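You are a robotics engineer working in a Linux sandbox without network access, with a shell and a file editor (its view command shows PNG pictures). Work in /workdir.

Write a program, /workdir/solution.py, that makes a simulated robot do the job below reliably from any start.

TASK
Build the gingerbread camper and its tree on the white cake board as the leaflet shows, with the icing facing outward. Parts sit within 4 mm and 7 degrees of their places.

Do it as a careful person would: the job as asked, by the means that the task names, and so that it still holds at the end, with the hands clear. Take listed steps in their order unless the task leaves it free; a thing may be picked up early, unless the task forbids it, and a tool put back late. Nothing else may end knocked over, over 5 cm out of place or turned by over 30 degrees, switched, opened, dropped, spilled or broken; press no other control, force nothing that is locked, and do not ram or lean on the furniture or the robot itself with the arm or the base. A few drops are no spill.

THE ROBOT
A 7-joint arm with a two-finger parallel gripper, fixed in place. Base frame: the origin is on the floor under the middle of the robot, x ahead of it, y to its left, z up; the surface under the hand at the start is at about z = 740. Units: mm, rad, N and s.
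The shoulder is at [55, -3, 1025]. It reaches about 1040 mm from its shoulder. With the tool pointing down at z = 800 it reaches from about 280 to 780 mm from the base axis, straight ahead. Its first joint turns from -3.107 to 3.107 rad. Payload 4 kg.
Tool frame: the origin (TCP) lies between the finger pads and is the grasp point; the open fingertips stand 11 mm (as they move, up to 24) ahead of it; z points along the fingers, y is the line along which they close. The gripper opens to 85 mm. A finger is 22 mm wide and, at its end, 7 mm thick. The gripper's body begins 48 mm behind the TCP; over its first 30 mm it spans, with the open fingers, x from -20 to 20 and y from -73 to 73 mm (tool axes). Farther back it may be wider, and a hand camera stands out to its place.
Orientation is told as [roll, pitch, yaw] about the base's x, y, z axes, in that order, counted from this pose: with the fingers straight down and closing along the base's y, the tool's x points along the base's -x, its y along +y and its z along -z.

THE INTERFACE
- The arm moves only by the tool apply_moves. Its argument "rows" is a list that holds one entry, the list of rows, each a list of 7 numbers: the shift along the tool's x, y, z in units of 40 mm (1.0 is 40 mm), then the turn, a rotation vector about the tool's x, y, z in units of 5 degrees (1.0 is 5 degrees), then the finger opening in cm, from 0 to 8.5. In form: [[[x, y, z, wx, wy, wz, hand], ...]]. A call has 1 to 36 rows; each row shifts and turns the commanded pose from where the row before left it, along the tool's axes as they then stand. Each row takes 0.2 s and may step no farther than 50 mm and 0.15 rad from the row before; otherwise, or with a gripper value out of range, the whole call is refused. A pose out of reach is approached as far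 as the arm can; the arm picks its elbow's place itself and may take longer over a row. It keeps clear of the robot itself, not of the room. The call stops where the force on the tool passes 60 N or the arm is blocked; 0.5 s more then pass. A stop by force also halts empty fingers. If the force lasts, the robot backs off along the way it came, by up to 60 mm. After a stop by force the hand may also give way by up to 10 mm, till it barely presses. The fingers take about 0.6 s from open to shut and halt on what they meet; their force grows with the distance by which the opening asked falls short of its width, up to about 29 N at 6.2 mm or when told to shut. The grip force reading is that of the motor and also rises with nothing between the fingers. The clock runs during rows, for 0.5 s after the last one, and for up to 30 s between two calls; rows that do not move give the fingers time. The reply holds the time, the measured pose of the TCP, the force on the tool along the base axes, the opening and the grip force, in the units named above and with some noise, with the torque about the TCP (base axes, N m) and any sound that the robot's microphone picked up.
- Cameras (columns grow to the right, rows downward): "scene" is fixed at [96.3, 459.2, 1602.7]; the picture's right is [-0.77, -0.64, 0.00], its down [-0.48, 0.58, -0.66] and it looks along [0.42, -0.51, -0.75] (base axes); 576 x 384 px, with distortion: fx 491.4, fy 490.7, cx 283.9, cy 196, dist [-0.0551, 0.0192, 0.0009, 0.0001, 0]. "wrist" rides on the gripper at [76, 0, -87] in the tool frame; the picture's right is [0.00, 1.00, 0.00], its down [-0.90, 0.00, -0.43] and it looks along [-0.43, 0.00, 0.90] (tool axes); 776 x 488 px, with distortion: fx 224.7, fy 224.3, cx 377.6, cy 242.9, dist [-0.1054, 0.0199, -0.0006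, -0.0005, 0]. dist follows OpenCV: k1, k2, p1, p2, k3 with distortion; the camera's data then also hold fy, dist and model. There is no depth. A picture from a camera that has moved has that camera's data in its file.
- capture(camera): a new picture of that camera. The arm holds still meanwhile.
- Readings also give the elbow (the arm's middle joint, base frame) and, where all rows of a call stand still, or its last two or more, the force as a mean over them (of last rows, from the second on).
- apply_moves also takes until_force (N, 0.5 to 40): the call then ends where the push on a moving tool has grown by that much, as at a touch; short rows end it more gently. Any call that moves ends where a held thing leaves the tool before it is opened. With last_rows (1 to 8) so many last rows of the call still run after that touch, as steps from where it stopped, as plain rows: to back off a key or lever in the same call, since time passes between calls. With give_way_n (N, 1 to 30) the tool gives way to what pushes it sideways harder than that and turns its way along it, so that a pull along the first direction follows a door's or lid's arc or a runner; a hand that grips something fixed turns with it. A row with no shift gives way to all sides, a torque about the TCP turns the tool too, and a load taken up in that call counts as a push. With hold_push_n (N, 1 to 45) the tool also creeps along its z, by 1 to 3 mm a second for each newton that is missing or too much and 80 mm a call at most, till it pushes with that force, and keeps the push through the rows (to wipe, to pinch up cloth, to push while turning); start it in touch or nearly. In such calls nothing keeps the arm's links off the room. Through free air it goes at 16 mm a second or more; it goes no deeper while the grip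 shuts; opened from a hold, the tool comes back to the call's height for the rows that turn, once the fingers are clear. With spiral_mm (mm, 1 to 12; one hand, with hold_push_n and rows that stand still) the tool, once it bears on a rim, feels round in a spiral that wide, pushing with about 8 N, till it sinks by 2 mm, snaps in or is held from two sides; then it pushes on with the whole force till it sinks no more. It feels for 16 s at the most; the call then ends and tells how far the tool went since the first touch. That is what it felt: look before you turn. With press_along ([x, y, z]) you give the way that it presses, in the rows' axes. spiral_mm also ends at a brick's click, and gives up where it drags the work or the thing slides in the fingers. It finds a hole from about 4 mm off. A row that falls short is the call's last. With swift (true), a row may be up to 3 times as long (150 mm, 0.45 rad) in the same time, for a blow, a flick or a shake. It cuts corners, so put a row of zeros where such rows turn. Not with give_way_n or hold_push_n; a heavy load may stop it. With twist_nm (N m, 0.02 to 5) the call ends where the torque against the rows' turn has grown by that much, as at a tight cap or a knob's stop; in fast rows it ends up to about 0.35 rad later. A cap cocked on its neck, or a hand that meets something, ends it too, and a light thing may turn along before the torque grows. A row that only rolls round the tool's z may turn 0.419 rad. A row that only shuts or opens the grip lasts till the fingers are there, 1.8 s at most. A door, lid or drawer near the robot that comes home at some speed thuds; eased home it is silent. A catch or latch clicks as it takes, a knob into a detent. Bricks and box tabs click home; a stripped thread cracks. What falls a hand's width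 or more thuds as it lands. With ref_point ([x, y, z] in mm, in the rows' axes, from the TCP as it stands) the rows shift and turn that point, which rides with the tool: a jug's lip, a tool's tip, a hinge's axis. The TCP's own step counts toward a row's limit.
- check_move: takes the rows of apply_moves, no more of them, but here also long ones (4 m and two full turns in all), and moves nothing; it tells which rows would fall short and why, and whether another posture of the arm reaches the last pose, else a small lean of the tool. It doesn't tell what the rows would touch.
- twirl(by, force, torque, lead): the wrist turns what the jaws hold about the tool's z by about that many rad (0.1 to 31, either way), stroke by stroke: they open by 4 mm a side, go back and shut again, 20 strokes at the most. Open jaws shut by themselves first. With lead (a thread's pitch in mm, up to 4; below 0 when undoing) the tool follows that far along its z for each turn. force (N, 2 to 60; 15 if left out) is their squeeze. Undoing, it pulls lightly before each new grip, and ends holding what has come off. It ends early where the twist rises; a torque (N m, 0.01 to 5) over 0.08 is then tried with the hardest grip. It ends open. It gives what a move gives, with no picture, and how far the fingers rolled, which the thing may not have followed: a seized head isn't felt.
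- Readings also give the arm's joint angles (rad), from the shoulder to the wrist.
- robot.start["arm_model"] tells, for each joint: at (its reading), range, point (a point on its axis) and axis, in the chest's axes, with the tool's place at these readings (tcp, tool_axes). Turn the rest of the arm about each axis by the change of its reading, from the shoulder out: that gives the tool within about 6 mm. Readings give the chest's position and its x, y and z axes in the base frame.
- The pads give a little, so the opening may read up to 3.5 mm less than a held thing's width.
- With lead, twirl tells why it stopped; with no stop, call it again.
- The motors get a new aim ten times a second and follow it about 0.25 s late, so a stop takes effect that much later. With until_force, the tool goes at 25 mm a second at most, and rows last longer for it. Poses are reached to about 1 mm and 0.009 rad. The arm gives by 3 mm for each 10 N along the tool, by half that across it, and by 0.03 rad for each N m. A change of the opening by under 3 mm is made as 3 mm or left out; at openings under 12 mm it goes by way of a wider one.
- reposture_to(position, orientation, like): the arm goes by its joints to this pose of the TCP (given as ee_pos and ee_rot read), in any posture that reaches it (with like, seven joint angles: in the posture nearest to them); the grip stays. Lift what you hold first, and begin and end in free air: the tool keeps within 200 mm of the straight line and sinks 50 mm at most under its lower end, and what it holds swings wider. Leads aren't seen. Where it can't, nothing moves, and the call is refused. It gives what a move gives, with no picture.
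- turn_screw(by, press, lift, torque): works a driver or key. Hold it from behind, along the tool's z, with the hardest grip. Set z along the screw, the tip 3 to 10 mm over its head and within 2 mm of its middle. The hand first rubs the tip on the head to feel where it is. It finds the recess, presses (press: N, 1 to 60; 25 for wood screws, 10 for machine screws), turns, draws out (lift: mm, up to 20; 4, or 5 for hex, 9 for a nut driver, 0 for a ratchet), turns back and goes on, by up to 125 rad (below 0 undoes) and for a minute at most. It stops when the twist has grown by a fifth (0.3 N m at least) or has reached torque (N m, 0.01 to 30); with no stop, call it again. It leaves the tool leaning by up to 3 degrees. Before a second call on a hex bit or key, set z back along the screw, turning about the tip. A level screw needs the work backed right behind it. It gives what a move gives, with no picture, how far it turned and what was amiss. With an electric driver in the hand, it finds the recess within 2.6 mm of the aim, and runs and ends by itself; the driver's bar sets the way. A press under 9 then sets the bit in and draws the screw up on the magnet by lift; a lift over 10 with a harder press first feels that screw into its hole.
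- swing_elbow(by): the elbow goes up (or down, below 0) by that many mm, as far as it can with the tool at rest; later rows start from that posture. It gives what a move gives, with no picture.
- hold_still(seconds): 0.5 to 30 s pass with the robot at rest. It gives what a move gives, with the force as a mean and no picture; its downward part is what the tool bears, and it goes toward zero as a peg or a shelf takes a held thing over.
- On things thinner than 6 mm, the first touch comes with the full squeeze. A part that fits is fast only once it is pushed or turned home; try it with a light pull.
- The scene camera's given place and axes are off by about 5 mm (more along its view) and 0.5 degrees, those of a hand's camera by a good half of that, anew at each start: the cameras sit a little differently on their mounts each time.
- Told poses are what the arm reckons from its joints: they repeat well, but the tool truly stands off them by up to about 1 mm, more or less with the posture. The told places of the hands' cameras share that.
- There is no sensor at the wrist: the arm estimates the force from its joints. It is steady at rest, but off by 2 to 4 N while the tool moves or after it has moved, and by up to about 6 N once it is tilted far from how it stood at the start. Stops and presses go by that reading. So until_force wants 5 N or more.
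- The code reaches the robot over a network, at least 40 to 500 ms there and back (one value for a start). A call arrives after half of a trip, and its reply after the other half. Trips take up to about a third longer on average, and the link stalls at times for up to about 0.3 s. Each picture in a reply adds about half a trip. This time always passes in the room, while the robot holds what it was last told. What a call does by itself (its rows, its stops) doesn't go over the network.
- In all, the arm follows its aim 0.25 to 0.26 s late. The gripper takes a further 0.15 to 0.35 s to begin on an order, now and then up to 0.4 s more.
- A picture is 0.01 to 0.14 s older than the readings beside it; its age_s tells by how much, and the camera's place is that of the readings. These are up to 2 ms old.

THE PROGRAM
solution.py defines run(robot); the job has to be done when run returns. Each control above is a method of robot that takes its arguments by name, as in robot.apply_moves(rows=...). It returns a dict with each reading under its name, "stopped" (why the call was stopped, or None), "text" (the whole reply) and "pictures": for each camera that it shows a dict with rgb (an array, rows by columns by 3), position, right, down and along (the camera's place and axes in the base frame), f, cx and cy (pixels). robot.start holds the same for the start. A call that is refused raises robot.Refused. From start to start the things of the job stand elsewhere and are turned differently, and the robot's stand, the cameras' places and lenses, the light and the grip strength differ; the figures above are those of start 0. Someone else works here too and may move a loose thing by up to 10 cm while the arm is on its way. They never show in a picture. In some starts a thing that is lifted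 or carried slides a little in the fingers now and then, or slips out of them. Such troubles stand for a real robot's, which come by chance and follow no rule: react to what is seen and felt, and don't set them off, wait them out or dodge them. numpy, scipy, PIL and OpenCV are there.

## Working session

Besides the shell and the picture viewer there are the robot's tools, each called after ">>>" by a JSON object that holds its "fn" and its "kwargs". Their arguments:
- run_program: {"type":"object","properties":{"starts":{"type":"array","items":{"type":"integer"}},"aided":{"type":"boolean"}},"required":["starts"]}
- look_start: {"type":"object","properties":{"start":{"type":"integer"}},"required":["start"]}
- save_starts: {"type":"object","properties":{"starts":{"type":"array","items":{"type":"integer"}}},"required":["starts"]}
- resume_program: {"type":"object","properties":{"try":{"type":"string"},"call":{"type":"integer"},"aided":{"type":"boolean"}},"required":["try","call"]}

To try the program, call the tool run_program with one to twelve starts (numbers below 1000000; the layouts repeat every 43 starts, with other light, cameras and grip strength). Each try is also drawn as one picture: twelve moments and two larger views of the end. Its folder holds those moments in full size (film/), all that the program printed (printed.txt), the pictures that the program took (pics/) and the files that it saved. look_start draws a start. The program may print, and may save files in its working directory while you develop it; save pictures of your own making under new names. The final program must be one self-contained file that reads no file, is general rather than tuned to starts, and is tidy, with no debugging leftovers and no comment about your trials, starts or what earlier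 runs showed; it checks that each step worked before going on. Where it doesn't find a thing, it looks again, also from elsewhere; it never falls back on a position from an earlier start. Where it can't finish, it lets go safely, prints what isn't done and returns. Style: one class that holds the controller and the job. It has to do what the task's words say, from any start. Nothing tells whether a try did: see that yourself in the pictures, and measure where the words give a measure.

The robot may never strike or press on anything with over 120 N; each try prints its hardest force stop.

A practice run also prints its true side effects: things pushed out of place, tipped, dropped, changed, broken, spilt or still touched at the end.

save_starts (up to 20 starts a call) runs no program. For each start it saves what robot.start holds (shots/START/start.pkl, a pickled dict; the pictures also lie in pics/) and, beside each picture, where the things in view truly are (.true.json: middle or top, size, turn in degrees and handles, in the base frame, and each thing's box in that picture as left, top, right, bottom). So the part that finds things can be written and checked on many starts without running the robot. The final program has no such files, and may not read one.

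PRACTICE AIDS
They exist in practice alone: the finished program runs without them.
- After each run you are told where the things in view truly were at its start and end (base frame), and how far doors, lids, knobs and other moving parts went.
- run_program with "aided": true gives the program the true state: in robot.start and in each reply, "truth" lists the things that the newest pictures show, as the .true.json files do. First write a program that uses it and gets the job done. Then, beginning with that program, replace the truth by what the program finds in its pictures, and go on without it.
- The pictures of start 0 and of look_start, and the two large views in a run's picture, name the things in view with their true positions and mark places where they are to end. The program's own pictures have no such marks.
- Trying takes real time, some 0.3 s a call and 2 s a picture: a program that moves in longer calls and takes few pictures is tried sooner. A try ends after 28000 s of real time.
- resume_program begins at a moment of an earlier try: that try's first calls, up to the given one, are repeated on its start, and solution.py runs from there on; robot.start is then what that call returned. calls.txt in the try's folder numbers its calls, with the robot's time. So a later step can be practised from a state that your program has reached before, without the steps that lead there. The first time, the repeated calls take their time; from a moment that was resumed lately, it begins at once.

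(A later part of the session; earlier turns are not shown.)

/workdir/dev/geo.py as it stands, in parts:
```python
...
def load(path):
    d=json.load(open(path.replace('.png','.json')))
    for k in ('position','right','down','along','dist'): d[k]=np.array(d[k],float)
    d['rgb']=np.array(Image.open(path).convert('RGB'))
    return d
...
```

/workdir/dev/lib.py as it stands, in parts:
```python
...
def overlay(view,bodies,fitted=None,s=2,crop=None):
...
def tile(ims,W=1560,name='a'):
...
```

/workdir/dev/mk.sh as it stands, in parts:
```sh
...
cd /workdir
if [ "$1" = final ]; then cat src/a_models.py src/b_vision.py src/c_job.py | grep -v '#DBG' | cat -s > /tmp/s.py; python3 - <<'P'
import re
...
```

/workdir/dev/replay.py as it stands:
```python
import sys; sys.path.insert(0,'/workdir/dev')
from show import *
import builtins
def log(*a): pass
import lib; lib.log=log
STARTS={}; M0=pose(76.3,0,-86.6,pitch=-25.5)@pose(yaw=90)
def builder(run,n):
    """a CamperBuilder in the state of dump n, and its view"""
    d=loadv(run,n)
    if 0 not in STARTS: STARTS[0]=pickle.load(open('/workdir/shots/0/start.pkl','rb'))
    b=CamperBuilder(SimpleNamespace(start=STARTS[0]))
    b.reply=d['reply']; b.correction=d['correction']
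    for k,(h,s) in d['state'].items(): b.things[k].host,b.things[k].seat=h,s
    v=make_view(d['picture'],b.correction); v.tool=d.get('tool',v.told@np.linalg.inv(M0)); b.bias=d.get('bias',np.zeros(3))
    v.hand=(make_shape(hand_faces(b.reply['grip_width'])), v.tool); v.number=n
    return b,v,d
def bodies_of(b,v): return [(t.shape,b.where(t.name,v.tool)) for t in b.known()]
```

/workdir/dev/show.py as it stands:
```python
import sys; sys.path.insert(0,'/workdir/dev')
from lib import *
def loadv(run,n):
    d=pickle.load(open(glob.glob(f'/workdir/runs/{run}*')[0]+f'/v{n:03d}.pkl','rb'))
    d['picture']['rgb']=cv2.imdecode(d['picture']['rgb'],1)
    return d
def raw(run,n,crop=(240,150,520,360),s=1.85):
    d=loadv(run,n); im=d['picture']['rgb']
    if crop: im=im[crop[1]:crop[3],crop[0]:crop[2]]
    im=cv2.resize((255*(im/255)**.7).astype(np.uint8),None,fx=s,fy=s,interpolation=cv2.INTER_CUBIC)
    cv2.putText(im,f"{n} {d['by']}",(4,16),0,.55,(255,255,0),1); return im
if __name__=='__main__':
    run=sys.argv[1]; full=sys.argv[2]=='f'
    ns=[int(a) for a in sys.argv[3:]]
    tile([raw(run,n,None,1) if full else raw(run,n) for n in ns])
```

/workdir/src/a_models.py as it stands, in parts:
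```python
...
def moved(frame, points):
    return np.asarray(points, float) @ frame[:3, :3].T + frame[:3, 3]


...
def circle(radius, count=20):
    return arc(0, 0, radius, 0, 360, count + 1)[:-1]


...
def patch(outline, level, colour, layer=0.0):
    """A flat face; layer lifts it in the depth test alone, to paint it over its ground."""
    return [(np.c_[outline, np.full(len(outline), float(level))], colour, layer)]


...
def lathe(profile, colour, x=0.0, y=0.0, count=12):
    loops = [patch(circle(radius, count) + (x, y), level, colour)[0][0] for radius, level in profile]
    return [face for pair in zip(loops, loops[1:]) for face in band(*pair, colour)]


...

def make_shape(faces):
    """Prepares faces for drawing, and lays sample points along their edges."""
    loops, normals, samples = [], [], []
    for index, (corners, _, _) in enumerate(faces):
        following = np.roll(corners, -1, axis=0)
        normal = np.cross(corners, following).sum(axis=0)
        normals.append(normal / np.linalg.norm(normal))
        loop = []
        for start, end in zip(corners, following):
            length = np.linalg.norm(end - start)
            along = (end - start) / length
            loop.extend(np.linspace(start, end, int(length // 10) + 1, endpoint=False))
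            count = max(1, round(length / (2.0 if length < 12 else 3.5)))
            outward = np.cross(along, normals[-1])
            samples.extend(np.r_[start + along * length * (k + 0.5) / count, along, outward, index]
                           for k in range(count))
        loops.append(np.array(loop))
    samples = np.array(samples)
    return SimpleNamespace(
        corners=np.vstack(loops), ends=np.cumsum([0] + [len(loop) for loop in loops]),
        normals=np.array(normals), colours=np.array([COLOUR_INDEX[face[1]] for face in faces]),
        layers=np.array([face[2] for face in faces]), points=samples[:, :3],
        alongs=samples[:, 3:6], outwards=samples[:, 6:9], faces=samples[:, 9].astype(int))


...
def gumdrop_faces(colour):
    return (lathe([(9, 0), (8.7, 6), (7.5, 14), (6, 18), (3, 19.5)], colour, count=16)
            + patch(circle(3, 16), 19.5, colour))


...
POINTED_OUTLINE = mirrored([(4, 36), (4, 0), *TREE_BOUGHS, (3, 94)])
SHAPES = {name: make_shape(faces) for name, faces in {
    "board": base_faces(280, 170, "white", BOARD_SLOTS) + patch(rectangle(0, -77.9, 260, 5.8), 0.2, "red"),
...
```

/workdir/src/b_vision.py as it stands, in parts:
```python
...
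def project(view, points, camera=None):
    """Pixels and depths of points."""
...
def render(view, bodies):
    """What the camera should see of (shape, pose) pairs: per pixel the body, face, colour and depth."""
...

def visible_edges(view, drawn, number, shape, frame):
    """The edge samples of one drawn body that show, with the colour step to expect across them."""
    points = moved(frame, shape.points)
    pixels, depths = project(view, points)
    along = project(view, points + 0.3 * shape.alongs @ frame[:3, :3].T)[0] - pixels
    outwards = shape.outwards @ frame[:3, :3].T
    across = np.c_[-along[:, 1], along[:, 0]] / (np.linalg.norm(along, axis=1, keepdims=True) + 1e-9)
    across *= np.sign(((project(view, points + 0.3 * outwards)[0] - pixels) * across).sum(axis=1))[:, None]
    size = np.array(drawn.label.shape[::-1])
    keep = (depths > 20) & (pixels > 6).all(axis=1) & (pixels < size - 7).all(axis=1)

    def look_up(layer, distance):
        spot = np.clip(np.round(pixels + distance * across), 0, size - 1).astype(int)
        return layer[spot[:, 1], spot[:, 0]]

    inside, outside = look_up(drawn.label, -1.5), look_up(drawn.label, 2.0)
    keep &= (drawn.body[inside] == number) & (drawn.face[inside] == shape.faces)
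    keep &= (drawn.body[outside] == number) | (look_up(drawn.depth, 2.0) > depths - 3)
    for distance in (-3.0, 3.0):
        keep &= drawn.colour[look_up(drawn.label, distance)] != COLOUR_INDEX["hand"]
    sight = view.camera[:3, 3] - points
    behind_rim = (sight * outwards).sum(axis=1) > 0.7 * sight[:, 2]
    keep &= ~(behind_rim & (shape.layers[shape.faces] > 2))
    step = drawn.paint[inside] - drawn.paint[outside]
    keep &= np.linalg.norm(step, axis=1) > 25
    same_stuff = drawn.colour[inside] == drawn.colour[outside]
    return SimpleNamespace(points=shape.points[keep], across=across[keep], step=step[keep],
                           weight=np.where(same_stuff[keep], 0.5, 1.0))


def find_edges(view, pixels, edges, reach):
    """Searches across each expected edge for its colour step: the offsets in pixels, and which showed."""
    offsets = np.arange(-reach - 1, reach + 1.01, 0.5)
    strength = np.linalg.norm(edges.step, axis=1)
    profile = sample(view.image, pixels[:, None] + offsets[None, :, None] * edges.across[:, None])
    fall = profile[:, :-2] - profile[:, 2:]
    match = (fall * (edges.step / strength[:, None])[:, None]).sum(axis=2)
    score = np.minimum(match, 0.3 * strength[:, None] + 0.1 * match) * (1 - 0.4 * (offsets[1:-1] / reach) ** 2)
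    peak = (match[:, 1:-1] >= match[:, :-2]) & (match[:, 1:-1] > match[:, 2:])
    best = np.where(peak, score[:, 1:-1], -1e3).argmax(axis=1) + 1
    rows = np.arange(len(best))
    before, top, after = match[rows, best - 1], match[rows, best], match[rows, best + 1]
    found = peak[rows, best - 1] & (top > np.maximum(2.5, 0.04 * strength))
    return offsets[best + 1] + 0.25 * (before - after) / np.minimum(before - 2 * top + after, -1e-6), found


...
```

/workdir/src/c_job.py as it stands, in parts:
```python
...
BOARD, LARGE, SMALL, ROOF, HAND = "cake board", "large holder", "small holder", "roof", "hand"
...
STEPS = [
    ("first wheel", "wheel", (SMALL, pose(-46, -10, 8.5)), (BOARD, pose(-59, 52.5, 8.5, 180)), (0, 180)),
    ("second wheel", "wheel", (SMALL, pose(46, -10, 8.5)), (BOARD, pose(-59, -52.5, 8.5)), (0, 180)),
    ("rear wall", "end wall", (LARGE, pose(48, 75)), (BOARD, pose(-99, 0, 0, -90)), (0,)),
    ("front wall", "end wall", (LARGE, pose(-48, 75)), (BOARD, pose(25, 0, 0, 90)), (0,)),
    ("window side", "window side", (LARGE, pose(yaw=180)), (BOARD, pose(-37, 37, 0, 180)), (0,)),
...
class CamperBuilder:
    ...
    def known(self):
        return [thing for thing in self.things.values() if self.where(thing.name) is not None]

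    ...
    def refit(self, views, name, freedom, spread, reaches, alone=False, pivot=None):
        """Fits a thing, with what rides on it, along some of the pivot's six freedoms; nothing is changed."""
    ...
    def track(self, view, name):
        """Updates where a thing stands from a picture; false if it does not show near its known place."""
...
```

```bash
cd /workdir && for r in 006_start0 011_start0 012_start0 013_start0 ; do echo "=== $r"; cat runs/$r/solution.py | cut -c1-200; cat runs/$r/printed.txt | cut -c1-150 | head -66; done
```

```text
=== 006_start0
def run(robot):
    def go(op, n=3, dz=0):
        r = robot.apply_moves(rows=[[[0,0,dz/40/n,0,0,0,op/10]]*n])
        extra=[l for l in r['text'].split('\n') if not l.startswith(('t:','ee_','wrist_f','ft_t','grip_w','finger_f','joint','elbow','chest','mean f'))]
        print(op, dz, 't', r['t'], 'w', r['grip_width'], 'f', r['finger_force'], r['wrist_force'], extra)
        return r
    print(robot.start['text'])
    for op in (14, 13, 12.5, 12, 11.5, 11.2, 11, 10.8, 10.6, 10.4, 10.2, 10, 9.5, 9, 8.5, 8, 7, 6, 5):
        go(18)
        r = go(op)
        r2 = go(op)
        if 'crash' in r['text'] + r2['text']:
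            break
    robot.capture(camera='wrist')
t: 67.0
ee_pos: [365.0, -361.2, 794.2]
ee_rot: [-0.071, -0.003, 1.503]
wrist_force: [0.6, -2.1, 0.0]
ft_torque: [0.6, 0.2, 0.13]
grip_width: 25.6
finger_force: 0.1
joint angles: [-0.581, 0.723, 0.499, 1.812, -0.6, 0.719, -0.209]
elbow: [291.0, -159.0, 1338.0]
joints allow a turn about the tool's z of: [3.316, -4.712]
chest position: [0.1, -0.1, 1024.8]
chest axes: [[1.0, 0.0, 0.0], [0.0, 1.0, 0.0], [0.0, 0.0, 1.0]]
18 0 t 68.7 w 18.2 f 0.0 [-0.1, -2.2, 0.3] []
14 0 t 70.1 w 14.4 f 0.0 [0.0, -2.2, 0.3] []
14 0 t 71.3 w 14.4 f 0.1 [0.0, -2.2, 0.4] []
18 0 t 72.6 w 18.2 f 0.1 [-0.1, -2.2, 0.4] []
13 0 t 74.2 w 13.4 f 0.1 [-0.1, -2.2, 0.3] []
13 0 t 75.5 w 13.4 f 0.0 [0.0, -2.2, 0.3] []
18 0 t 77.2 w 18.2 f 0.0 [0.0, -2.2, 0.3] []
12.5 0 t 78.8 w 12.5 f 0.0 [-0.1, -2.2, 0.3] []
12.5 0 t 80.1 w 12.5 f 0.0 [-0.1, -2.2, 0.2] []
18 0 t 81.7 w 18.2 f 0.0 [0.0, -2.3, 0.2] []
12 0 t 83.2 w 12.2 f 1.2 [-0.9, -2.0, 0.0] []
12 0 t 84.4 w 12.2 f 1.1 [-0.9, -2.1, -0.1] []
18 0 t 86.0 w 17.9 f 0.1 [0.1, -2.1, 0.0] []
11.5 0 t 87.7 w 12.2 f 0.1 [0.0, -2.1, 0.0] []
11.5 0 t 88.9 w 12.2 f 0.1 [-0.1, -2.1, 0.0] []
18 0 t 90.6 w 17.9 f 0.0 [0.0, -2.1, 0.0] []
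11.2 0 t 92.2 w 11.5 f 1.1 [-1.4, -2.0, 0.1] []
11.2 0 t 93.4 w 11.5 f 1.5 [-1.5, -1.9, 0.1] []
18 0 t 95.1 w 17.6 f 0.1 [-0.2, -1.8, 0.1] []
11 0 t 96.8 w 11.5 f 1.7 [-2.6, -1.7, 0.1] []
11 0 t 98.0 w 11.5 f 2.1 [-2.7, -1.6, 0.1] []
18 0 t 99.7 w 18.2 f 0.1 [-0.8, -0.6, -1.0] []
10.8 0 t 101.4 w 11.5 f 1.3 [-1.4, -0.5, -0.9] []
10.8 0 t 102.6 w 11.5 f 0.2 [-1.4, -0.5, -1.0] []
18 0 t 104.2 w 17.6 f 0.0 [-0.8, -0.5, -1.1] []
10.6 0 t 105.9 w 11.2 f 1.9 [-1.6, -0.3, -0.5] []
10.6 0 t 107.2 w 11.2 f 2.1 [-1.6, -0.4, -0.6] []
18 0 t 108.8 w 17.9 f 0.1 [0.2, -0.3, -0.6] []
10.4 0 t 110.5 w 11.2 f 2.4 [-1.5, -1.0, -0.6] []
10.4 0 t 111.7 w 11.2 f 2.6 [-1.4, -1.0, -0.8] []
18 0 t 113.2 w 17.9 f 0.0 [0.1, -1.3, -1.1] []
10.2 0 t 114.8 w 11.2 f 2.6 [-1.7, -1.4, -0.6] []
10.2 0 t 116.0 w 11.2 f 2.6 [-1.8, -1.4, -0.6] []
18 0 t 117.5 w 17.9 f 0.1 [-1.0, -1.1, -0.3] []
10 0 t 119.1 w 11.2 f 2.9 [-2.0, -0.8, -0.1] []
10 0 t 120.4 w 11.2 f 2.9 [-2.1, -0.7, -0.3] []
18 0 t 121.8 w 17.9 f 0.1 [-1.2, -0.7, -0.2] []
9.5 0 t 123.7 w 10.9 f 13.0 [-0.7, -1.0, -0.4] []
9.5 0 t 124.9 w 10.9 f 13.6 [-0.7, -1.0, -0.3] []
18 0 t 126.5 w 18.2 f 0.0 [-0.2, -1.0, -0.3] []
9 0 t 128.2 w 11.2 f 5.7 [-0.2, -1.0, -0.3] []
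9 0 t 129.4 w 11.2 f 5.7 [-0.2, -1.0, -0.3] []
18 0 t 130.9 w 17.6 f 0.1 [-0.1, -1.0, -0.3] []
8.5 0 t 132.7 w 11.2 f 13.2 [-0.1, -1.1, -0.2] []
8.5 0 t 133.9 w 11.2 f 13.6 [-0.2, -1.1, -0.2] []
18 0 t 135.6 w 18.2 f 0.1 [-0.1, -1.1, -0.3] []
8 0 t 137.2 w 10.9 f 14.2 [-0.2, -1.1, -0.3] []
8 0 t 138.4 w 10.9 f 13.9 [-0.2, -1.1, -0.3] []
18 0 t 140.1 w 18.2 f 0.0 [-0.1, -0.9, -0.1] []
7 0 t 141.5 w 11.2 f 15.6 [0.2, -0.7, 0.3] []
7 0 t 142.8 w 11.2 f 15.0 [0.3, -0.9, 0.3] []
18 0 t 144.4 w 18.2 f 0.1 [0.8, -1.2, -1.2] []
6 0 t 146.6 w 13.4 f 28.4 [0.1, -1.8, -1.4] ['heard: crash']
6 0 t 147.8 w 13.4 f 28.2 [0.0, -1.9, -1.4] []
=== 011_start0
import numpy as np
def run(robot):
    def go(op, n=1, dz=0):
        r = robot.apply_moves(rows=[[[0,0,dz/40/n,0,0,0,op/10]]*n])
        return r
    rng=np.random.default_rng(0)
    for op,n in ((6.6,30),(6.3,60),(6.0,60),(5.7,60),(5.5,40)):
        fs=[];ws=[]
        for k in range(n):
            a=(10,12,15,20)[k%4]+rng.uniform(-.5,.5)
            go(a,1)
            r=go(op,1); fs.append(r['finger_force']); ws.append(r['grip_width'])
            if 'crash' in r['text']: break
        print(op,len(fs),'crash' in r['text'],sorted(set(ws)))
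        for j in range(4): print('   ',sorted(fs[j::4]))
        if 'crash' in r['text']: break
6.6 30 False [6.7, 7.0, 7.7]
    [0.0, 0.1, 0.1, 0.1, 1.2, 2.4, 2.7, 3.4]
    [0.0, 0.1, 0.2, 0.4, 0.5, 0.8, 2.6, 3.1]
    [0.0, 0.1, 2.0, 2.3, 2.4, 2.5, 3.4]
    [0.2, 0.9, 1.4, 2.7, 2.7, 2.9, 2.9]
6.3 60 False [6.7, 7.0]
    [0.1, 0.1, 0.1, 0.1, 0.3, 1.5, 2.2, 2.9, 3.4, 3.4, 3.6, 3.8, 3.9, 4.0, 4.4]
    [0.9, 0.9, 1.5, 1.9, 2.2, 2.6, 2.8, 2.8, 3.1, 3.1, 3.4, 3.5, 3.6, 3.7, 3.8]
    [2.4, 2.4, 2.8, 2.8, 3.0, 3.0, 3.2, 3.2, 3.3, 3.4, 3.4, 3.5, 3.5, 3.5, 3.5]
    [2.9, 3.1, 3.2, 3.2, 3.2, 3.3, 3.3, 3.3, 3.4, 3.4, 3.5, 3.6, 3.7, 3.8, 4.1]
6.0 60 False [6.7]
    [1.0, 2.7, 2.8, 2.9, 2.9, 3.0, 3.2, 3.2, 3.4, 3.5, 3.5, 3.6, 3.7, 4.1, 4.3]
    [2.6, 2.6, 2.7, 2.9, 3.0, 3.0, 3.0, 3.2, 3.3, 3.4, 3.5, 3.5, 3.7, 3.7, 4.0]
    [3.0, 3.1, 3.1, 3.2, 3.2, 3.2, 3.2, 3.3, 3.3, 3.3, 3.3, 3.4, 3.5, 3.8, 4.1]
    [2.6, 2.9, 3.0, 3.1, 3.1, 3.1, 3.2, 3.2, 3.4, 3.5, 3.5, 3.6, 3.6, 3.7, 3.9]
5.7 13 True [0.0, 6.7]
    [1.3, 3.1, 4.0, 4.3]
    [3.1, 3.5, 4.0]
    [3.2, 3.3, 3.4]
    [2.8, 3.5, 3.7]
=== 012_start0
import numpy as np
def run(robot):
    def go(op, n=1, y=0, z=0, wx=0, wz=0):
        r = robot.apply_moves(rows=[[[0,y/40/n,z/40/n,wx/5/n,0,wz/5/n,op/10]]*n])
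        return r
    def show(tag,r):
        print(tag,r['grip_width'],r['finger_force'],r['wrist_force'],r['ee_pos'],'CRASH' if 'crash' in r['text'] else '')
        if 'crash' in r['text']: raise SystemExit
    try:
        for kw in (dict(y=1.5),dict(y=-1.5),dict(wz=2),dict(wz=-2),dict(wx=2),dict(wx=-2),dict(y=3),dict(y=-3),dict(wz=4),dict(wz=-4),dict(wx=4),dict(wx=-4)):
            go(20); go(20,2,**kw)
            for k in range(2):
                show(str(kw),go(6.3)); go(20)
            go(20,2,**{k:-v for k,v in kw.items()})
        show('grip',go(6.3))
        for k in range(5): show('drag',go(6.3,2,y=2))
        for k in range(7): show('drag',go(6.3,2,y=-2))
    except SystemExit: pass
{'y': 1.5} 7.0 0.1 [1.4, -0.7, 0.2] [612.8, 196.4, 828.9] 
{'y': 1.5} 7.0 1.7 [-0.2, -0.8, 1.3] [612.8, 196.3, 829.0] 
{'y': -1.5} 6.7 2.8 [1.4, 0.0, -0.6] [609.9, 195.3, 828.9] 
{'y': -1.5} 6.7 2.9 [0.8, -0.1, -0.7] [610.1, 195.2, 829.1] 
{'wz': 2} 7.0 3.6 [-0.3, -1.8, 0.3] [610.7, 195.5, 829.2] 
{'wz': 2} 7.0 3.6 [-0.2, -1.7, -0.1] [610.7, 195.5, 829.2] 
{'wz': -2} 7.0 3.9 [-0.5, 0.7, -1.0] [611.6, 195.4, 829.8] 
{'wz': -2} 7.0 3.8 [-0.1, -0.6, -0.3] [611.5, 195.5, 829.3] 
{'wx': 2} 7.0 3.4 [1.5, 0.3, 0.5] [612.1, 196.0, 829.5] 
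{'wx': 2} 7.0 3.5 [0.3, 0.0, -0.9] [612.1, 195.9, 829.6] 
{'wx': -2} 7.0 3.0 [-1.1, -1.2, -1.0] [611.0, 195.4, 829.2] 
{'wx': -2} 6.7 3.1 [-0.4, -1.0, -0.7] [610.9, 195.3, 829.3] 
{'y': 3} 7.0 3.6 [-2.6, -2.6, -0.4] [614.0, 196.2, 829.0] 
{'y': 3} 7.0 2.7 [-3.4, -1.4, -0.9] [613.6, 196.5, 828.8] 
{'y': -3} 7.0 3.5 [1.6, -0.9, -1.5] [609.3, 194.6, 828.6] 
{'y': -3} 7.0 1.9 [0.8, -1.7, -0.5] [609.3, 194.7, 828.5] 
{'wz': 4} 7.0 1.6 [0.8, -1.0, -0.6] [611.3, 196.0, 829.4] 
{'wz': 4} 7.0 3.0 [0.9, -1.1, -0.7] [611.3, 196.0, 829.4] 
{'wz': -4} 7.0 2.7 [-0.4, -0.2, 0.3] [611.1, 196.1, 829.3] 
{'wz': -4} 7.0 2.3 [-0.4, -0.3, 0.4] [611.1, 196.1, 829.3] 
{'wx': 4} 8.0 4.8 [1.2, -0.1, -0.2] [612.1, 195.8, 829.3] 
{'wx': 4} 8.0 5.9 [1.8, -0.3, -1.6] [612.5, 195.9, 829.5] 
{'wx': -4} 7.0 17.5 [-1.7, -2.2, 0.8] [609.2, 194.8, 829.3] 
{'wx': -4} 7.0 19.2 [-3.0, -2.4, -0.3] [609.1, 194.7, 829.5] 
grip 7.0 0.8 [-0.4, -1.3, 0.1] [611.4, 195.7, 828.8] 
drag 6.7 1.5 [-0.3, -1.3, -0.6] [613.0, 196.3, 828.9] 
drag 8.0 3.6 [-2.5, -1.8, -0.3] [615.0, 196.9, 829.0] 
drag 8.3 4.3 [-2.9, -1.8, -0.5] [616.2, 197.3, 829.1] 
drag 8.0 6.9 [-2.9, -2.6, 0.6] [617.6, 197.9, 829.0] 
drag 9.0 8.3 [-3.8, -2.6, 1.1] [618.9, 198.2, 829.3] 
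drag 8.3 6.8 [-2.3, -1.4, -0.6] [617.7, 197.8, 829.1] 
drag 7.7 4.7 [-1.3, -2.0, -1.7] [616.4, 197.3, 828.9] 
drag 7.0 4.2 [0.0, -1.1, -1.4] [615.4, 196.9, 828.7] 
drag 0.0 5.0 [0.2, -0.7, -2.0] [613.2, 196.3, 828.9] CRASH
=== 013_start0
import numpy as np
def run(robot):
    def go(op, n=1, y=0, z=0, wx=0, wz=0):
        r = robot.apply_moves(rows=[[[0,y/40/n,z/40/n,wx/5/n,0,wz/5/n,op/10]]*n])
        return r
    def show(tag,r):
        print(tag,r['t'],r['grip_width'],r['finger_force'],r['wrist_force'],r['ee_pos'][0],'CRASH' if 'crash' in r['text'] else '')
        if 'crash' in r['text']: raise SystemExit
    try:
        for op in (7.6,7.0,6.3):
            go(20)
            show('grip',go(6.3))
            show('ask %g'%op,go(op))
            show('ask %g'%op,go(op,5))
            for s in (3,3,3,-3,-3,-3,-3,-3,-3,3,3,3): show('drag',go(op,2,y=s))
    except SystemExit: pass
grip 145.6 7.0 0.0 [-0.4, 0.2, -0.5] 611.9 
ask 7.6 146.4 7.0 0.0 [-0.4, 0.2, -0.5] 612.0 
ask 7.6 148.1 7.0 0.1 [-0.4, 0.2, -0.5] 612.0 
drag 149.1 7.7 0.3 [-0.7, -1.7, 0.3] 613.9 
drag 150.2 9.0 3.5 [-1.3, -1.7, -1.0] 616.5 
drag 151.2 9.6 5.6 [-2.5, -1.7, 1.1] 618.4 
drag 152.3 9.0 3.5 [-1.4, -2.8, 0.7] 616.8 
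drag 153.3 7.7 0.8 [1.1, -2.1, -0.3] 614.2 
drag 154.3 7.0 0.0 [1.7, -1.1, -0.3] 612.0 
drag 155.3 7.7 0.4 [1.6, -1.0, -0.8] 609.4 
drag 156.4 9.0 3.9 [1.3, -0.1, -0.8] 606.2 
drag 157.4 9.6 5.7 [2.3, -0.8, 0.2] 604.4 
drag 158.5 9.0 3.5 [1.3, -1.2, -1.2] 606.4 
drag 159.5 7.7 1.4 [0.6, -2.1, -0.1] 608.9 
drag 160.6 7.0 0.1 [-1.6, -0.9, -0.6] 611.9 
grip 163.1 6.7 1.4 [-1.7, -0.9, -0.7] 611.9 
ask 7 164.0 6.7 0.9 [-1.7, -0.9, -0.8] 611.9 
ask 7 165.6 6.7 1.4 [-1.6, -0.9, -0.8] 611.9 
drag 166.7 7.7 2.2 [-2.3, -1.3, -0.1] 614.3 
drag 167.7 8.3 4.4 [-3.1, -3.0, -0.1] 616.3 
drag 169.6 13.1 2.8 [-0.1, 0.0, -0.8] 620.3 
drag 170.7 7.0 1.4 [-0.1, -0.6, -0.1] 617.5 
drag 171.7 6.7 1.0 [0.4, -1.1, 0.2] 614.8 
drag 172.8 8.0 3.1 [0.6, -0.7, 0.1] 612.5 
drag 173.8 9.0 4.2 [3.2, -0.4, -1.2] 610.4 
drag 175.8 7.7 1.6 [0.9, -0.1, -0.8] 606.8 
drag 176.4 7.7 1.6 [1.4, 0.5, -1.0] 606.3 
drag 177.5 7.0 0.1 [0.8, -1.0, -0.6] 608.9 
drag 178.5 7.7 1.1 [-0.6, -2.2, -0.1] 611.3 
drag 180.1 16.3 0.8 [0.6, 0.6, -0.6] 615.5 
grip 182.8 7.0 19.0 [-4.0, -2.0, 0.4] 613.1 
ask 6.3 183.6 7.0 19.0 [-3.9, -2.1, 0.5] 613.2 
ask 6.3 185.2 7.0 19.3 [-3.9, -2.0, 0.4] 613.2 
drag 186.6 6.1 0.1 [0.5, -0.5, -1.7] 616.9 CRASH
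```

```bash
cd /workdir && for r in 017_start0 018_start4 019_start0 020_start4 022_start0 ; do echo "=== $r"; [ $r = 017_start0 -o $r = 019_start0 -o $r = 022_start0 ] && cat runs/$r/solution.py | cut -c1-200; cat runs/$r/printed.txt | cut -c1-260 | head -20; done
```

```text
=== 017_start0
import numpy as np
def run(robot):
    def go(op, n=1, dz=0):
        r = robot.apply_moves(rows=[[[0,0,dz/40/n,0,0,0,op/10]]*n])
        return r
    rng=np.random.default_rng(0)
    W=44 if robot.start['grip_width']>50 else 34 if robot.start['grip_width']>45 else 26
    for d in (0.5,0.7,0.9,1.1,1.3,1.5,1.7,2.0,2.5):
        fs=[];ws=[]
        for k in range(12):
            go(W+(6,14)[k%2]+rng.uniform(-1,1),1)
            r=go(W-d,1); fs.append(r['finger_force']); ws.append(r['grip_width'])
            if 'crash' in r['text']: break
        print(W,d,'crash' in r['text'],sorted(set(ws)),sorted(fs[::2]),sorted(fs[1::2]))
        if 'crash' in r['text']: break
26 0.5 False [25.3] [0.0, 0.0, 0.1, 0.1, 0.2, 0.2] [0.0, 0.0, 0.1, 0.1, 0.1, 0.1]
26 0.7 False [25.3] [0.1, 0.1, 0.1, 0.1, 0.1, 0.1] [0.0, 0.0, 0.0, 0.1, 0.1, 0.2]
26 0.9 False [24.3, 25.0, 25.3] [0.0, 0.1, 0.1, 0.1, 0.1, 0.1] [0.0, 0.0, 0.1, 0.1, 0.1, 0.2]
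26 1.1 False [25.0, 25.3] [0.0, 0.0, 0.0, 0.0, 0.1, 0.1] [0.0, 0.1, 0.1, 0.1, 0.1, 0.2]
26 1.3 False [24.3, 25.0, 25.3] [0.0, 0.0, 0.1, 0.1, 0.1, 0.4] [0.0, 0.0, 0.1, 0.2, 0.2, 0.4]
26 1.5 False [22.4, 24.3] [0.0, 0.0, 0.1, 0.1, 0.1, 0.2] [0.0, 0.0, 0.0, 0.0, 0.1, 0.1]
26 1.7 False [22.7, 24.0, 25.0] [0.0, 0.0, 0.1, 0.1, 0.1, 0.4] [0.0, 0.0, 0.1, 0.1, 0.1, 0.2]
26 2.0 False [23.7, 24.3] [0.0, 0.0, 0.2, 0.2, 0.2, 0.3] [0.0, 0.0, 0.1, 0.1, 0.1, 0.2]
26 2.5 False [22.7, 23.7, 24.0] [0.0, 0.1, 0.1, 0.1, 0.1, 0.2] [0.1, 0.1, 0.1, 0.2, 0.2, 0.2]
=== 018_start4
34 0.5 False [34.0] [0.0, 0.0, 0.1, 0.1, 0.1, 0.2] [0.0, 0.0, 0.0, 0.0, 0.0, 0.2]
34 0.7 False [33.6, 34.0] [0.0, 0.0, 0.0, 0.1, 0.1, 0.1] [0.0, 0.0, 0.0, 0.0, 0.1, 0.1]
34 0.9 False [32.9] [0.0, 0.0, 0.1, 0.1, 0.1, 0.1] [0.0, 0.1, 0.1, 0.1, 0.1, 0.2]
34 1.1 False [32.9] [0.0, 0.0, 0.0, 0.0, 0.0, 0.1] [0.0, 0.0, 0.0, 0.0, 0.0, 0.1]
34 1.3 False [32.9] [0.0, 0.0, 0.0, 0.1, 0.1, 0.1] [0.0, 0.0, 0.1, 0.1, 0.2, 0.2]
34 1.5 False [32.9] [0.0, 0.0, 0.0, 0.1, 0.1, 0.1] [0.0, 0.0, 0.1, 0.1, 0.1, 0.1]
34 1.7 False [32.9] [0.0, 0.0, 0.0, 0.1, 0.1, 0.1] [0.0, 0.0, 0.0, 0.0, 0.0, 0.1]
34 2.0 False [31.5] [0.0, 0.0, 0.0, 0.1, 0.1, 0.1] [0.0, 0.0, 0.0, 0.0, 0.1, 0.2]
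34 2.5 False [31.5] [0.0, 0.0, 0.0, 0.1, 0.1, 0.1] [0.0, 0.0, 0.0, 0.1, 0.1, 0.1]
=== 019_start0
import numpy as np
def run(robot):
    def go(op, n=1, dz=0):
        r = robot.apply_moves(rows=[[[0,0,dz/40/n,0,0,0,op/10]]*n])
        return r
    rng=np.random.default_rng(0)
    W=44 if robot.start["t"]<100 else 26
    for d in (0.5,0.7,0.9,1.1,1.3,1.5,1.7,2.0,2.5):
        fs=[];ws=[]
        for k in range(20):
            go(W+(6,14)[k%2]+rng.uniform(-1,1),1)
            r=go(W-d,1); fs.append(r['finger_force']); ws.append(r['grip_width'])
            if 'crash' in r['text']: break
        print(W,d,'crash' in r['text'],sorted(set(ws)),sorted(fs[::2]),sorted(fs[1::2]))
        if 'crash' in r['text']: break
44 0.5 False [44.2] [0.0, 0.0, 0.1, 0.1, 0.1, 0.1, 0.1, 0.1, 0.4, 1.4] [0.0, 0.0, 0.0, 0.0, 0.0, 0.1, 0.1, 0.1, 0.1, 0.1]
44 0.7 False [44.2] [0.3, 0.3, 0.4, 0.4, 0.5, 1.9, 2.0, 2.1, 2.3, 2.5] [0.0, 0.0, 0.0, 0.0, 0.1, 0.1, 0.3, 0.4, 0.4, 0.6]
44 0.9 False [44.2] [1.7, 1.9, 2.0, 2.2, 2.2, 2.2, 2.5, 2.5, 2.5, 2.9] [0.0, 0.3, 0.4, 0.5, 0.6, 0.6, 0.8, 0.9, 1.0, 1.0]
44 1.1 False [44.2] [2.3, 2.3, 2.6, 2.6, 2.7, 2.7, 2.9, 3.0, 3.3, 3.5] [2.6, 2.7, 2.7, 2.7, 2.7, 2.7, 2.8, 3.0, 3.1, 3.2]
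44 1.3 False [44.2] [2.1, 2.4, 2.6, 2.7, 2.8, 2.9, 3.0, 3.0, 3.1, 3.4] [2.4, 2.4, 2.7, 2.7, 2.9, 2.9, 2.9, 2.9, 2.9, 3.0]
44 1.5 False [44.2] [2.6, 2.6, 2.6, 2.7, 2.7, 2.8, 2.8, 2.8, 3.0, 3.5] [2.4, 2.4, 2.6, 2.8, 2.8, 2.9, 3.0, 3.0, 3.0, 3.5]
44 1.7 False [44.2] [3.4, 3.4, 3.7, 3.9, 3.9, 10.7, 11.1, 11.3, 11.4, 11.6] [3.2, 3.3, 3.4, 3.5, 3.7, 3.8, 3.8, 4.0, 4.0, 4.0]
44 2.0 False [44.2] [5.7, 7.2, 7.4, 7.5, 7.8, 7.9, 7.9, 10.7, 11.1, 11.1] [3.9, 4.0, 4.0, 4.2, 5.6, 5.7, 7.1, 7.4, 8.2, 10.9]
44 2.5 False [44.2] [5.2, 5.5, 5.5, 5.5, 5.7, 5.7, 5.7, 5.8, 5.9, 5.9] [5.4, 5.4, 5.4, 5.7, 5.8, 5.8, 5.8, 5.8, 5.8, 5.9]
=== 020_start4
26 0.5 False [26.0] [0.0, 0.1, 0.1, 0.1, 0.2, 0.2, 0.3, 0.5, 1.9, 2.0] [0.0, 0.0, 0.0, 0.0, 0.0, 0.1, 0.6, 1.8, 2.2, 2.2]
26 0.7 False [26.0] [0.3, 0.5, 0.7, 1.5, 1.6, 1.7, 1.9, 2.0, 2.1, 2.1] [0.2, 0.2, 0.3, 1.8, 1.8, 1.9, 1.9, 2.3, 2.4, 2.4]
26 0.9 False [26.0] [1.6, 1.7, 1.9, 2.0, 2.0, 2.2, 2.6, 2.7, 2.7, 2.9] [2.0, 2.0, 2.0, 2.1, 2.2, 2.2, 2.3, 2.3, 2.4, 2.5]
26 1.1 False [26.0] [1.8, 1.8, 2.1, 2.2, 2.2, 2.4, 2.4, 2.4, 2.5, 2.5] [2.0, 2.1, 2.2, 2.3, 2.3, 2.3, 2.4, 2.4, 2.5, 2.6]
26 1.3 False [26.0] [1.7, 1.9, 2.1, 2.1, 2.2, 2.2, 2.3, 2.3, 2.4, 2.4] [2.0, 2.1, 2.1, 2.1, 2.3, 2.3, 2.3, 2.4, 2.5, 2.5]
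26 1.5 False [26.0] [4.5, 4.6, 4.6, 4.7, 4.9, 5.0, 5.2, 9.1, 9.5, 9.6] [2.1, 2.3, 2.4, 2.6, 2.7, 2.7, 2.7, 2.9, 2.9, 3.0]
26 1.7 False [26.0] [3.1, 3.3, 4.4, 4.6, 4.6, 4.7, 4.7, 5.1, 5.2, 5.3] [4.3, 4.5, 4.5, 4.8, 4.8, 5.1, 5.2, 9.2, 9.5, 9.6]
26 2.0 False [26.0] [4.2, 4.2, 4.2, 4.5, 4.5, 4.7, 4.7, 4.8, 4.9, 5.1] [4.0, 4.2, 4.3, 4.3, 4.4, 4.7, 4.7, 4.9, 4.9, 5.3]
26 2.5 False [26.0] [4.1, 4.3, 4.4, 4.4, 4.5, 4.5, 4.9, 4.9, 4.9, 4.9] [4.3, 4.5, 4.6, 4.7, 4.7, 4.7, 4.8, 4.9, 5.1, 5.3]
=== 022_start0
def run(robot):
    def go(rows, tag):
        r = robot.apply_moves(rows=[rows]); print(tag, r["t"], r["grip_width"], r["finger_force"], r["wrist_force"], r["stopped"]); return r
    print(robot.start["grip_width"], robot.start["finger_force"])
    go([[0,0,0,0,0,0,0.625]]*3, "same")
    go([[0,0,0,0,0,0,0.725]]*3, "hold 7.25")
    go([[0,0,0,0,0,0,0.725]]*3, "hold 7.25")
    go([[0,0,-0.075,0,0,0,0.725]]*6, "lift 7.25")
7.0 3.9
same 140.3 7.0 3.9 [0.6, -0.4, -0.7] None
hold 7.25 142.0 7.0 0.0 [0.6, -0.4, -0.4] None
hold 7.25 143.3 7.0 0.0 [0.6, -0.5, -0.4] None
lift 7.25 145.1 7.7 0.2 [1.1, -0.2, 0.2] None
```

```bash
cd /workdir && python3 - <<'E'
import sys; sys.path.insert(0,'/workdir/dev')
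from show import *
for d0 in sorted(glob.glob('/workdir/runs/02[56]_*')+glob.glob('/workdir/runs/034_*')):
    last={}; out=[]
    for f in sorted(glob.glob(d0+'/v[0-9]*.pkl')):
        d=pickle.load(open(f,'rb')); held=[k for k,(h,s) in d['state'].items() if h=='hand']
        for t in d['truth'] or []:
            n=t['name']
            if not any(k in n for k in ('board','holder','leaflet','roof','gumdrop')): continue
            c=np.array(t['centre'])
            if n in last and np.linalg.norm(c-last[n][0])>4 and c[2]<775 and last[n][0][2]<775 and not any(k.split()[0] in n for k in held):
                out.append(f"   v{f[-7:-4]} {n[:14]} by {d['by']} held {held} moved {np.linalg.norm(c-last[n][0]):.0f} dt {d['reply']['t']-last[n][1]:.1f} tcp-dist before {np.linalg.norm(last[n][2]-last[n][0]):.0f} now {np.linalg.norm(d['reply']['ee_pos']-last[n][0]):.0f} tilt {t['tilt']}")
            last[n]=(c,d['reply']['t'],np.array(d['reply']['ee_pos']))
    if out: print(os.path.basename(d0)); print('\n'.join(out))
E
sed -n 1,32p runs/034_start55/log.txt | cut -c1-150 | grep -v grip
```

```text
025_start17
   v066 yellow gumdrop by pick held [] moved 50 dt 4.0 tcp-dist before 318 now 56 tilt 0
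   v067 yellow gumdrop by locate held [] moved 23 dt 4.9 tcp-dist before 75 now 196 tilt 51
026_start12
   v074 green gumdrop by pick held [] moved 68 dt 3.3 tcp-dist before 218 now 55 tilt 0
026_start18
   v058 roof cookie by pick held [] moved 52 dt 6.0 tcp-dist before 367 now 60 tilt 0
026_start19
   v058 roof cookie by pick held [] moved 67 dt 4.4 tcp-dist before 347 now 58 tilt 0
   v059 roof cookie by locate held [] moved 19 dt 5.5 tcp-dist before 87 now 185 tilt 0
034_start55
   v014 slotted cake b by place held ['first wheel'] moved 47 dt 6.5 tcp-dist before 198 now 108 tilt 0
   v015 slotted cake b by find held ['first wheel'] moved 23 dt 7.3 tcp-dist before 80 now 209 tilt 0
   search cake board: [ 290.7 -445.4  762.     0.     0.   127.4] merit 0.79
   search large holder: [ 533.8 -163.8  762.    -0.    -0.  -125.8] merit 0.46
   search small holder: [ 100.5 -585.7  762.    -0.    -0.  -147. ] merit 0.66
   search roof: [ 237.6 -732.6  740.    -0.    -0.  -134.6] merit 0.56
   search cake board: [ 301.9 -442.1  762.     0.     0.   128. ] merit 0.49
calibration [ 0.92 -0.97  5.95 -0.16 -0.19 -0.12  3.73  3.94 -0.03] [0.19 0.23 0.09 0.05 0.04 0.04 0.04 0.03 0.04] 0.9986635482793184
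   search large holder: [ 539.5 -156.4  762.    -0.    -0.  -125.4] merit 0.56
   search small holder: [ 105.5 -583.4  762.    -0.    -0.  -146.7] merit 0.69
   search roof: [ 246.3 -730.3  740.    -0.    -0.  -134.5] merit 0.69
STEP first wheel 54.4
   plan first wheel: cost 0.4 heading 90 pitch 0 lean 0 goal 1 stretch -175 -161
   v10 fit small holder: [ 0.4   0.46 -0.03] +-[0.07 0.05 0.05] share 0.81 n 624 colour 0.81 area 45136
   v10 fit first wheel: [0.06 0.14] +-[0.17 0.12] share 0.90 n 149 colour 0.69 area 1882
   v11 fit first wheel: [ 0.09 -0.2 ] +-[0.11 0.1 ] share 0.83 n 122 colour 0.62 area 3779
   closed 44.1 2.8 [0.8, -2.2, 1.6] [ 0.54 -0.59  0.45  0.17 -0.11  0.23]
   v12 fit first wheel: [-0.15  0.26  0.21 -0.09] +-[0.72 0.13 0.73 0.9 ] share 0.81 n 106 colour 0.56 area 3680
   lifted 44.1 2.5 [0.7, -1.8, -0.6]
   v13 fit first wheel: [-0.08  0.26 -0.01 -0.61] +-[0.55 0.12 0.67 0.64] share 0.79 n 120 colour 0.66 area 4630
   v14 fit cake board: [7.11 6.21 7.17] +-[0.17 0.32 0.16] share 0.19 n 77 colour 0.78 area 42030
   search cake board: [ 298.5 -511.3  762.     0.     0.   127.1] merit 0.92
   v16 fit cake board: [0.02 1.17 0.13] +-[0.12 0.07 0.05] share 0.99 n 413 colour 0.88 area 38132
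   v16 fit first wheel: [-0.57  0.34  0.77  0.18] +-[0.6  0.13 0.71 0.67] share 0.82 n 124 colour 0.80 area 4621
   v17 fit cake board: [ 0.48 -0.52  0.01] +-[0.12 0.07 0.05] share 1.00 n 367 colour 0.83 area 42881
   v17 fit first wheel: [-0.2   0.32  0.39  0.18] +-[0.54 0.12 0.65 0.75] share 0.75 n 115 colour 0.73 area 4627
   v18 fit first wheel: [-0.18  0.33  0.07 -0.48] +-[0.58 0.12 0.65 0.77] share 0.80 n 107 colour 0.68 area 4015
   seated [ 0.13 -0.1  -0.13] [-1.6, -3.5, 1.4] 44.1 2.5
   v19 fit first wheel: [-0.06 -0.41 -0.08 -1.22  0.33 -0.12] +-[0.18 0.55 1.01 0.8  2.03 0.78] share 0.92 n 146 colour 0.76 area 1801
STEP second wheel 111.3
   plan second wheel: cost 0.4 heading 90 pitch 0 lean 0 goal 0 stretch -130 -118
```

```bash
cd /workdir && cp src/c_job.py dev/c_job_v2.py && python3 - <<'E'
s=open('src/a_models.py').read()
s=s.replace('''def make_shape(faces):
    """Prepares faces for drawing, and lays sample points along their edges."""''','''def make_shape(faces, smooth=False):
    """Prepares faces for drawing, and lays sample points along their edges."""''')
s=s.replace("faces=samples[:, 9].astype(int))","faces=samples[:, 9].astype(int), smooth=smooth)")
s=s.replace("SHAPES = {name: make_shape(faces) for","SHAPES = {name: make_shape(faces, smooth=\"gumdrop\" in name) for")
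s=s.replace('''    return (lathe([(9, 0), (8.7, 6), (7.5, 14), (6, 18), (3, 19.5)], colour, count=16)
            + patch(circle(3, 16), 19.5, colour))''','''    profile = [(0.5, 0), (9, 0), (8.7, 6), (7.5, 14), (6, 18), (3, 19.5), (0.5, 19.7)]
    return lathe(profile, colour, count=16)''')
open('src/a_models.py','w').write(s)
s=open('src/b_vision.py').read()
s=s.replace('''def visible_edges(view, drawn, number, shape, frame):
    """The edge samples of one drawn body that show, with the colour step to expect across them."""
    points = moved(frame, shape.points)
''','''def outline_of(view, shape, frame):
    """Edge samples for a smooth convex shape, which has no edges but its outline in this view."""
    pixels = project(view, moved(frame, shape.corners))[0]
    hull = cv2.convexHull(pixels.astype(np.float32), returnPoints=False)[:, 0]
    hull = np.r_[hull, hull[0]]
    ways = np.r_[0, np.linalg.norm(np.diff(pixels[hull], axis=0), axis=1).cumsum()]
    ticks = np.arange(0, ways[-1] + 1e-6, 2.0)
    points = np.stack([np.interp(ticks, ways, column) for column in shape.corners[hull].T], axis=1)
    alongs = np.diff(shape.corners[hull], axis=0)[np.searchsorted(ways[1:-1], ticks)]
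    return SimpleNamespace(points=points, alongs=alongs, outwards=points - shape.corners.mean(axis=0),
                           faces=np.full(len(points), -1), layers=np.zeros(1))


def visible_edges(view, drawn, number, shape, frame):
    """The edge samples of one drawn body that show, with the colour step to expect across them."""
    if shape.smooth:
        shape = outline_of(view, shape, frame)
    points = moved(frame, shape.points)
''')
s=s.replace("keep &= (drawn.body[inside] == number) & (drawn.face[inside] == shape.faces)","keep &= (drawn.body[inside] == number) & ((drawn.face[inside] == shape.faces) | (shape.faces < 0))")
open('src/b_vision.py','w').write(s)
E
cat > tmp/g1.py <<'E'
import sys; sys.path.insert(0,'/workdir/dev')
from replay import *
ims=[]
for run,ns in (('034_start50',(66,67,74,75,82,83)),('034_start53',(66,67,68,74,75,83)),):
  for n in ns:
    b,v,d=builder(run,n)
    name=['yellow','green','red'][(n-66)//8]+' gumdrop'
    fit=b.refit([v],name,[0,1],[3,3],[6,4,3,2]); b.things[name].seat=fit.seat
    print(run,n,name,fit.values.round(2),fit.doubt.round(2),round(fit.share,2),fit.count)
    bod=bodies_of(b,v); k=[i for i,t in enumerate(b.known()) if t.name==name]
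    c=project(v,moved(bod[k[0]][1],[[0,0,10]]))[0][0].round().astype(int)
    ims.append(overlay(v,bod,k,4,(c[0]-32,c[1]-32,c[0]+32,c[1]+32)))
tile(ims)
E
python3 tmp/g1.py
```

```text
034_start50 66 yellow gumdrop [-0.43  0.11] [0.33 0.28] 0.69 31
034_start50 67 yellow gumdrop [ 0.96 -0.31] [0.28 0.23] 0.61 35
034_start50 74 green gumdrop [-0.17 -0.54] [0.29 0.22] 0.96 43
034_start50 75 green gumdrop [-0.45  0.15] [0.2  0.16] 0.83 48
034_start50 82 red gumdrop [-0.74  0.04] [0.28 0.23] 0.84 37
034_start50 83 red gumdrop [0.15 0.28] [0.19 0.16] 0.82 47
034_start53 66 yellow gumdrop [ 0.18 -0.19] [0.31 0.27] 0.59 26
034_start53 67 yellow gumdrop [-1.21  0.93] [0.24 0.16] 0.68 38
034_start53 68 yellow gumdrop [-0.23  0.16] [0.29 0.3 ] 0.65 17
034_start53 74 green gumdrop [-0.52 -0.06] [0.23 0.19] 1.0 44
034_start53 75 green gumdrop [0.04 0.35] [0.19 0.14] 0.93 52
034_start53 83 red gumdrop [-0.21 -0.02] [0.19 0.15] 0.95 53
```

View /workdir/tmp/a.png

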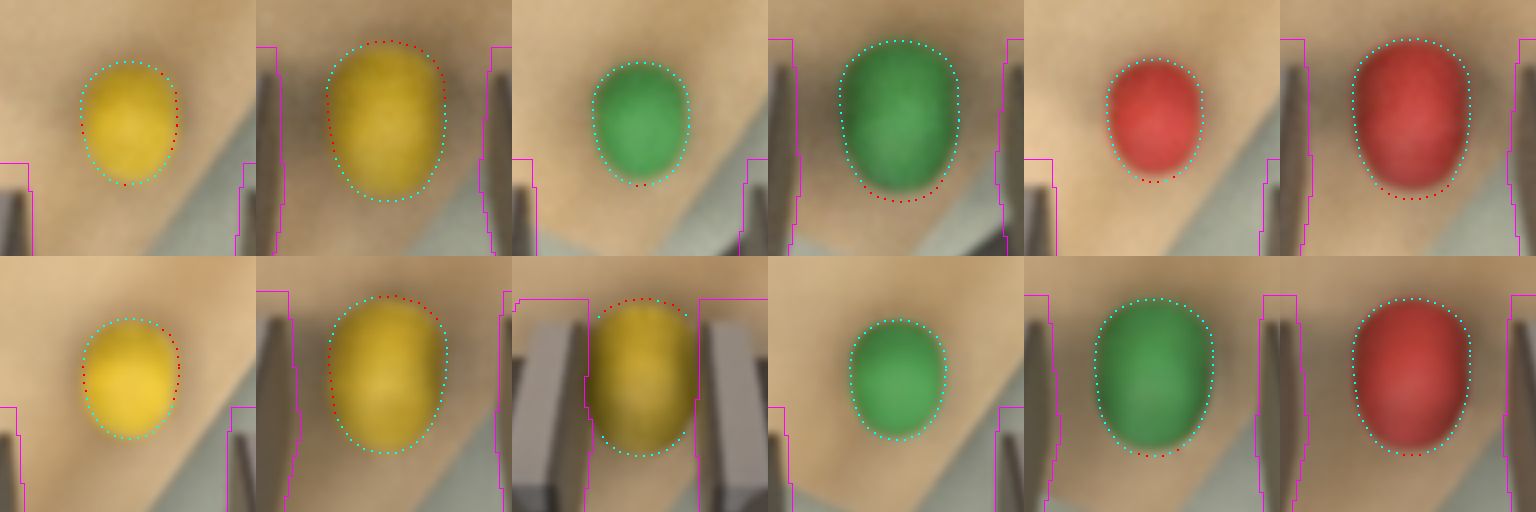

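```bash
cd /workdir && python3 - <<'E'
s=open('src/b_vision.py').read()
s=s.replace('''    if shape.smooth:
        shape = outline_of(view, shape, frame)
    points = moved(frame, shape.points)
''','''    by_hue = shape.smooth
    shape = outline_of(view, shape, frame) if shape.smooth else shape
    points = moved(frame, shape.points)
''')
s=s.replace('''    step = drawn.paint[inside] - drawn.paint[outside]
''','''    paint = hue_of(drawn.paint) if by_hue else drawn.paint
    step = paint[inside] - paint[outside]
''')
s=s.replace('''across=across[keep], step=step[keep],
''','''across=across[keep], step=step[keep], by_hue=by_hue,
''')
s=s.replace('''    fall = profile[:, :-2] - profile[:, 2:]
''','''    profile = hue_of(profile) if edges.by_hue else profile
    fall = profile[:, :-2] - profile[:, 2:]
''')
s=s.replace('''def outline_of(view''','''def hue_of(rgb):
    """Colours brought to one brightness, which takes the shading out of them."""
    return 130 * (rgb + 4) / (rgb.mean(axis=-1, keepdims=True) + 4)


def outline_of(view''')
open('src/b_vision.py','w').write(s)
E
cat > tmp/g2.py <<'E'
import sys; sys.path.insert(0,'/workdir/dev')
from replay import *
# residual of the outline by height on the gumdrop, after fitting x, y
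res=[]
for run in ('034_start50','034_start53','034_start54','034_start52','034_start51','034_start48','034_start44','026_start2'):
  for n in (66,67,74,75,82,83):
    b,v,d=builder(run,n)
    name=['yellow','green','red'][(n-66)//8]+' gumdrop'
    b.track(v,SMALL)
    b.things[name].seat=[s for s in STEPS if s[0]==name][0][2][1]
    fit=b.refit([v],name,[0,1],[3,3],[6,4,3,2]); b.things[name].seat=fit.seat
    print(name[0],fit.values.round(1),round(fit.share,2),end='; ')
    bod=bodies_of(b,v); k=[i for i,t in enumerate(b.known()) if t.name==name][0]
    e=visible_edges(v,render(v,bod),k,*bod[k]); px,dep=project(v,moved(bod[k][1],e.points)); off,ok=find_edges(v,px,e,3)
    res+=[(p[2],o*z/v.matrix[0,0],(n-66)//8) for p,o,z,g in zip(e.points,off,dep,ok) if g]
  print()
res=np.array(res)
for lo,hi in ((-1,.3),(.3,3),(3,7),(7,11),(11,15),(15,17.5),(17.5,18.5),(18.5,21)):
    m=(res[:,0]>lo)&(res[:,0]<=hi); print(lo,hi,m.sum(),[np.median(res[m&(res[:,2]==c),1]).round(2) for c in range(3)])
E
python3 tmp/g2.py 2>&1 | grep -v Warn
```

```text
  return _methods._mean(a, axis=axis, dtype=dtype,
  ret = ret.dtype.type(ret / rcount)
y [-0.6 -0.5] 0.89; y [-0.5 -0.4] 0.81; g [-1.4 -0. ] 0.47; g [-0.4 -1.2] 0.52; r [-1.1 -1. ] 0.57; r [-0.7 -1. ] 0.53; 
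y [-0.5 -0.3] 1.0; y [0.  0.2] 0.86; g [-1.3 -0.1] 0.59; g [-0.6 -0.8] 0.54; r [-1.1 -0.3] 0.77; r [-1.  -0.4] 0.75; 
y [-0.3 -0.2] 1.0; y [-0.8 -0.4] 0.78; g [-1.3 -0. ] 0.53; g [-0.8 -0.8] 0.6; r [-0.9 -0.5] 0.77; r [-0.9 -0.5] 0.73; 
y [-0.3 -0.5] 0.98; y [-0.4 -0.4] 0.88; g [-1.1 -0.7] 0.55; g [-0.5 -0.8] 0.54; r [-1.1 -0.7] 0.77; r [-1.  -0.8] 0.77; 
y [-0.4 -0.3] 1.0; y [-0.4 -0.1] 0.9; g [-0.9 -0.6] 0.71; g [-1.  -0.8] 0.66; r [-0.9 -0.3] 0.74; r [-1.  -0.4] 0.73; 
y [-0.1 -0.7] 0.95; y [-0.  -0.3] 1.0; g [-0.5 -1.1] 0.75; g [-0.2 -0.8] 0.6; r [-0.7 -0.9] 0.8; r [-0.3 -0.8] 0.72; 
y [-0.5 -0.4] 1.0; y [-0.6 -0.1] 0.89; g [-0.2 -1.3] 0.55; g [-0.2 -0.8] 0.54; r [-1.1 -0.4] 0.76; r [-1.  -0.5] 0.74; 
y [-0.4 -0.8] 0.84; y [-0.5 -0.8] 0.87; g [-0.3 -1.4] 0.56; g [-1.  -0.7] 0.5; r [-0.6 -1. ] 0.72; r [-1.  -0.7] 0.71; 
-1 0.3 948 [np.float64(-0.15), np.float64(-0.11), np.float64(-0.12)]
0.3 3 83 [np.float64(-0.26), np.float64(-0.37), np.float64(-0.49)]
3 7 305 [np.float64(-0.13), np.float64(-0.64), np.float64(-0.38)]
7 11 152 [np.float64(0.05), np.float64(-0.33), np.float64(-0.2)]
11 15 304 [np.float64(-0.09), np.float64(-0.74), np.float64(-0.63)]
15 17.5 109 [np.float64(-0.25), np.float64(-0.83), np.float64(-0.78)]
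17.5 18.5 485 [np.float64(-0.6), np.float64(-1.46), np.float64(-1.26)]
18.5 21 0 [np.float64(nan), np.float64(nan), np.float64(nan)]
```

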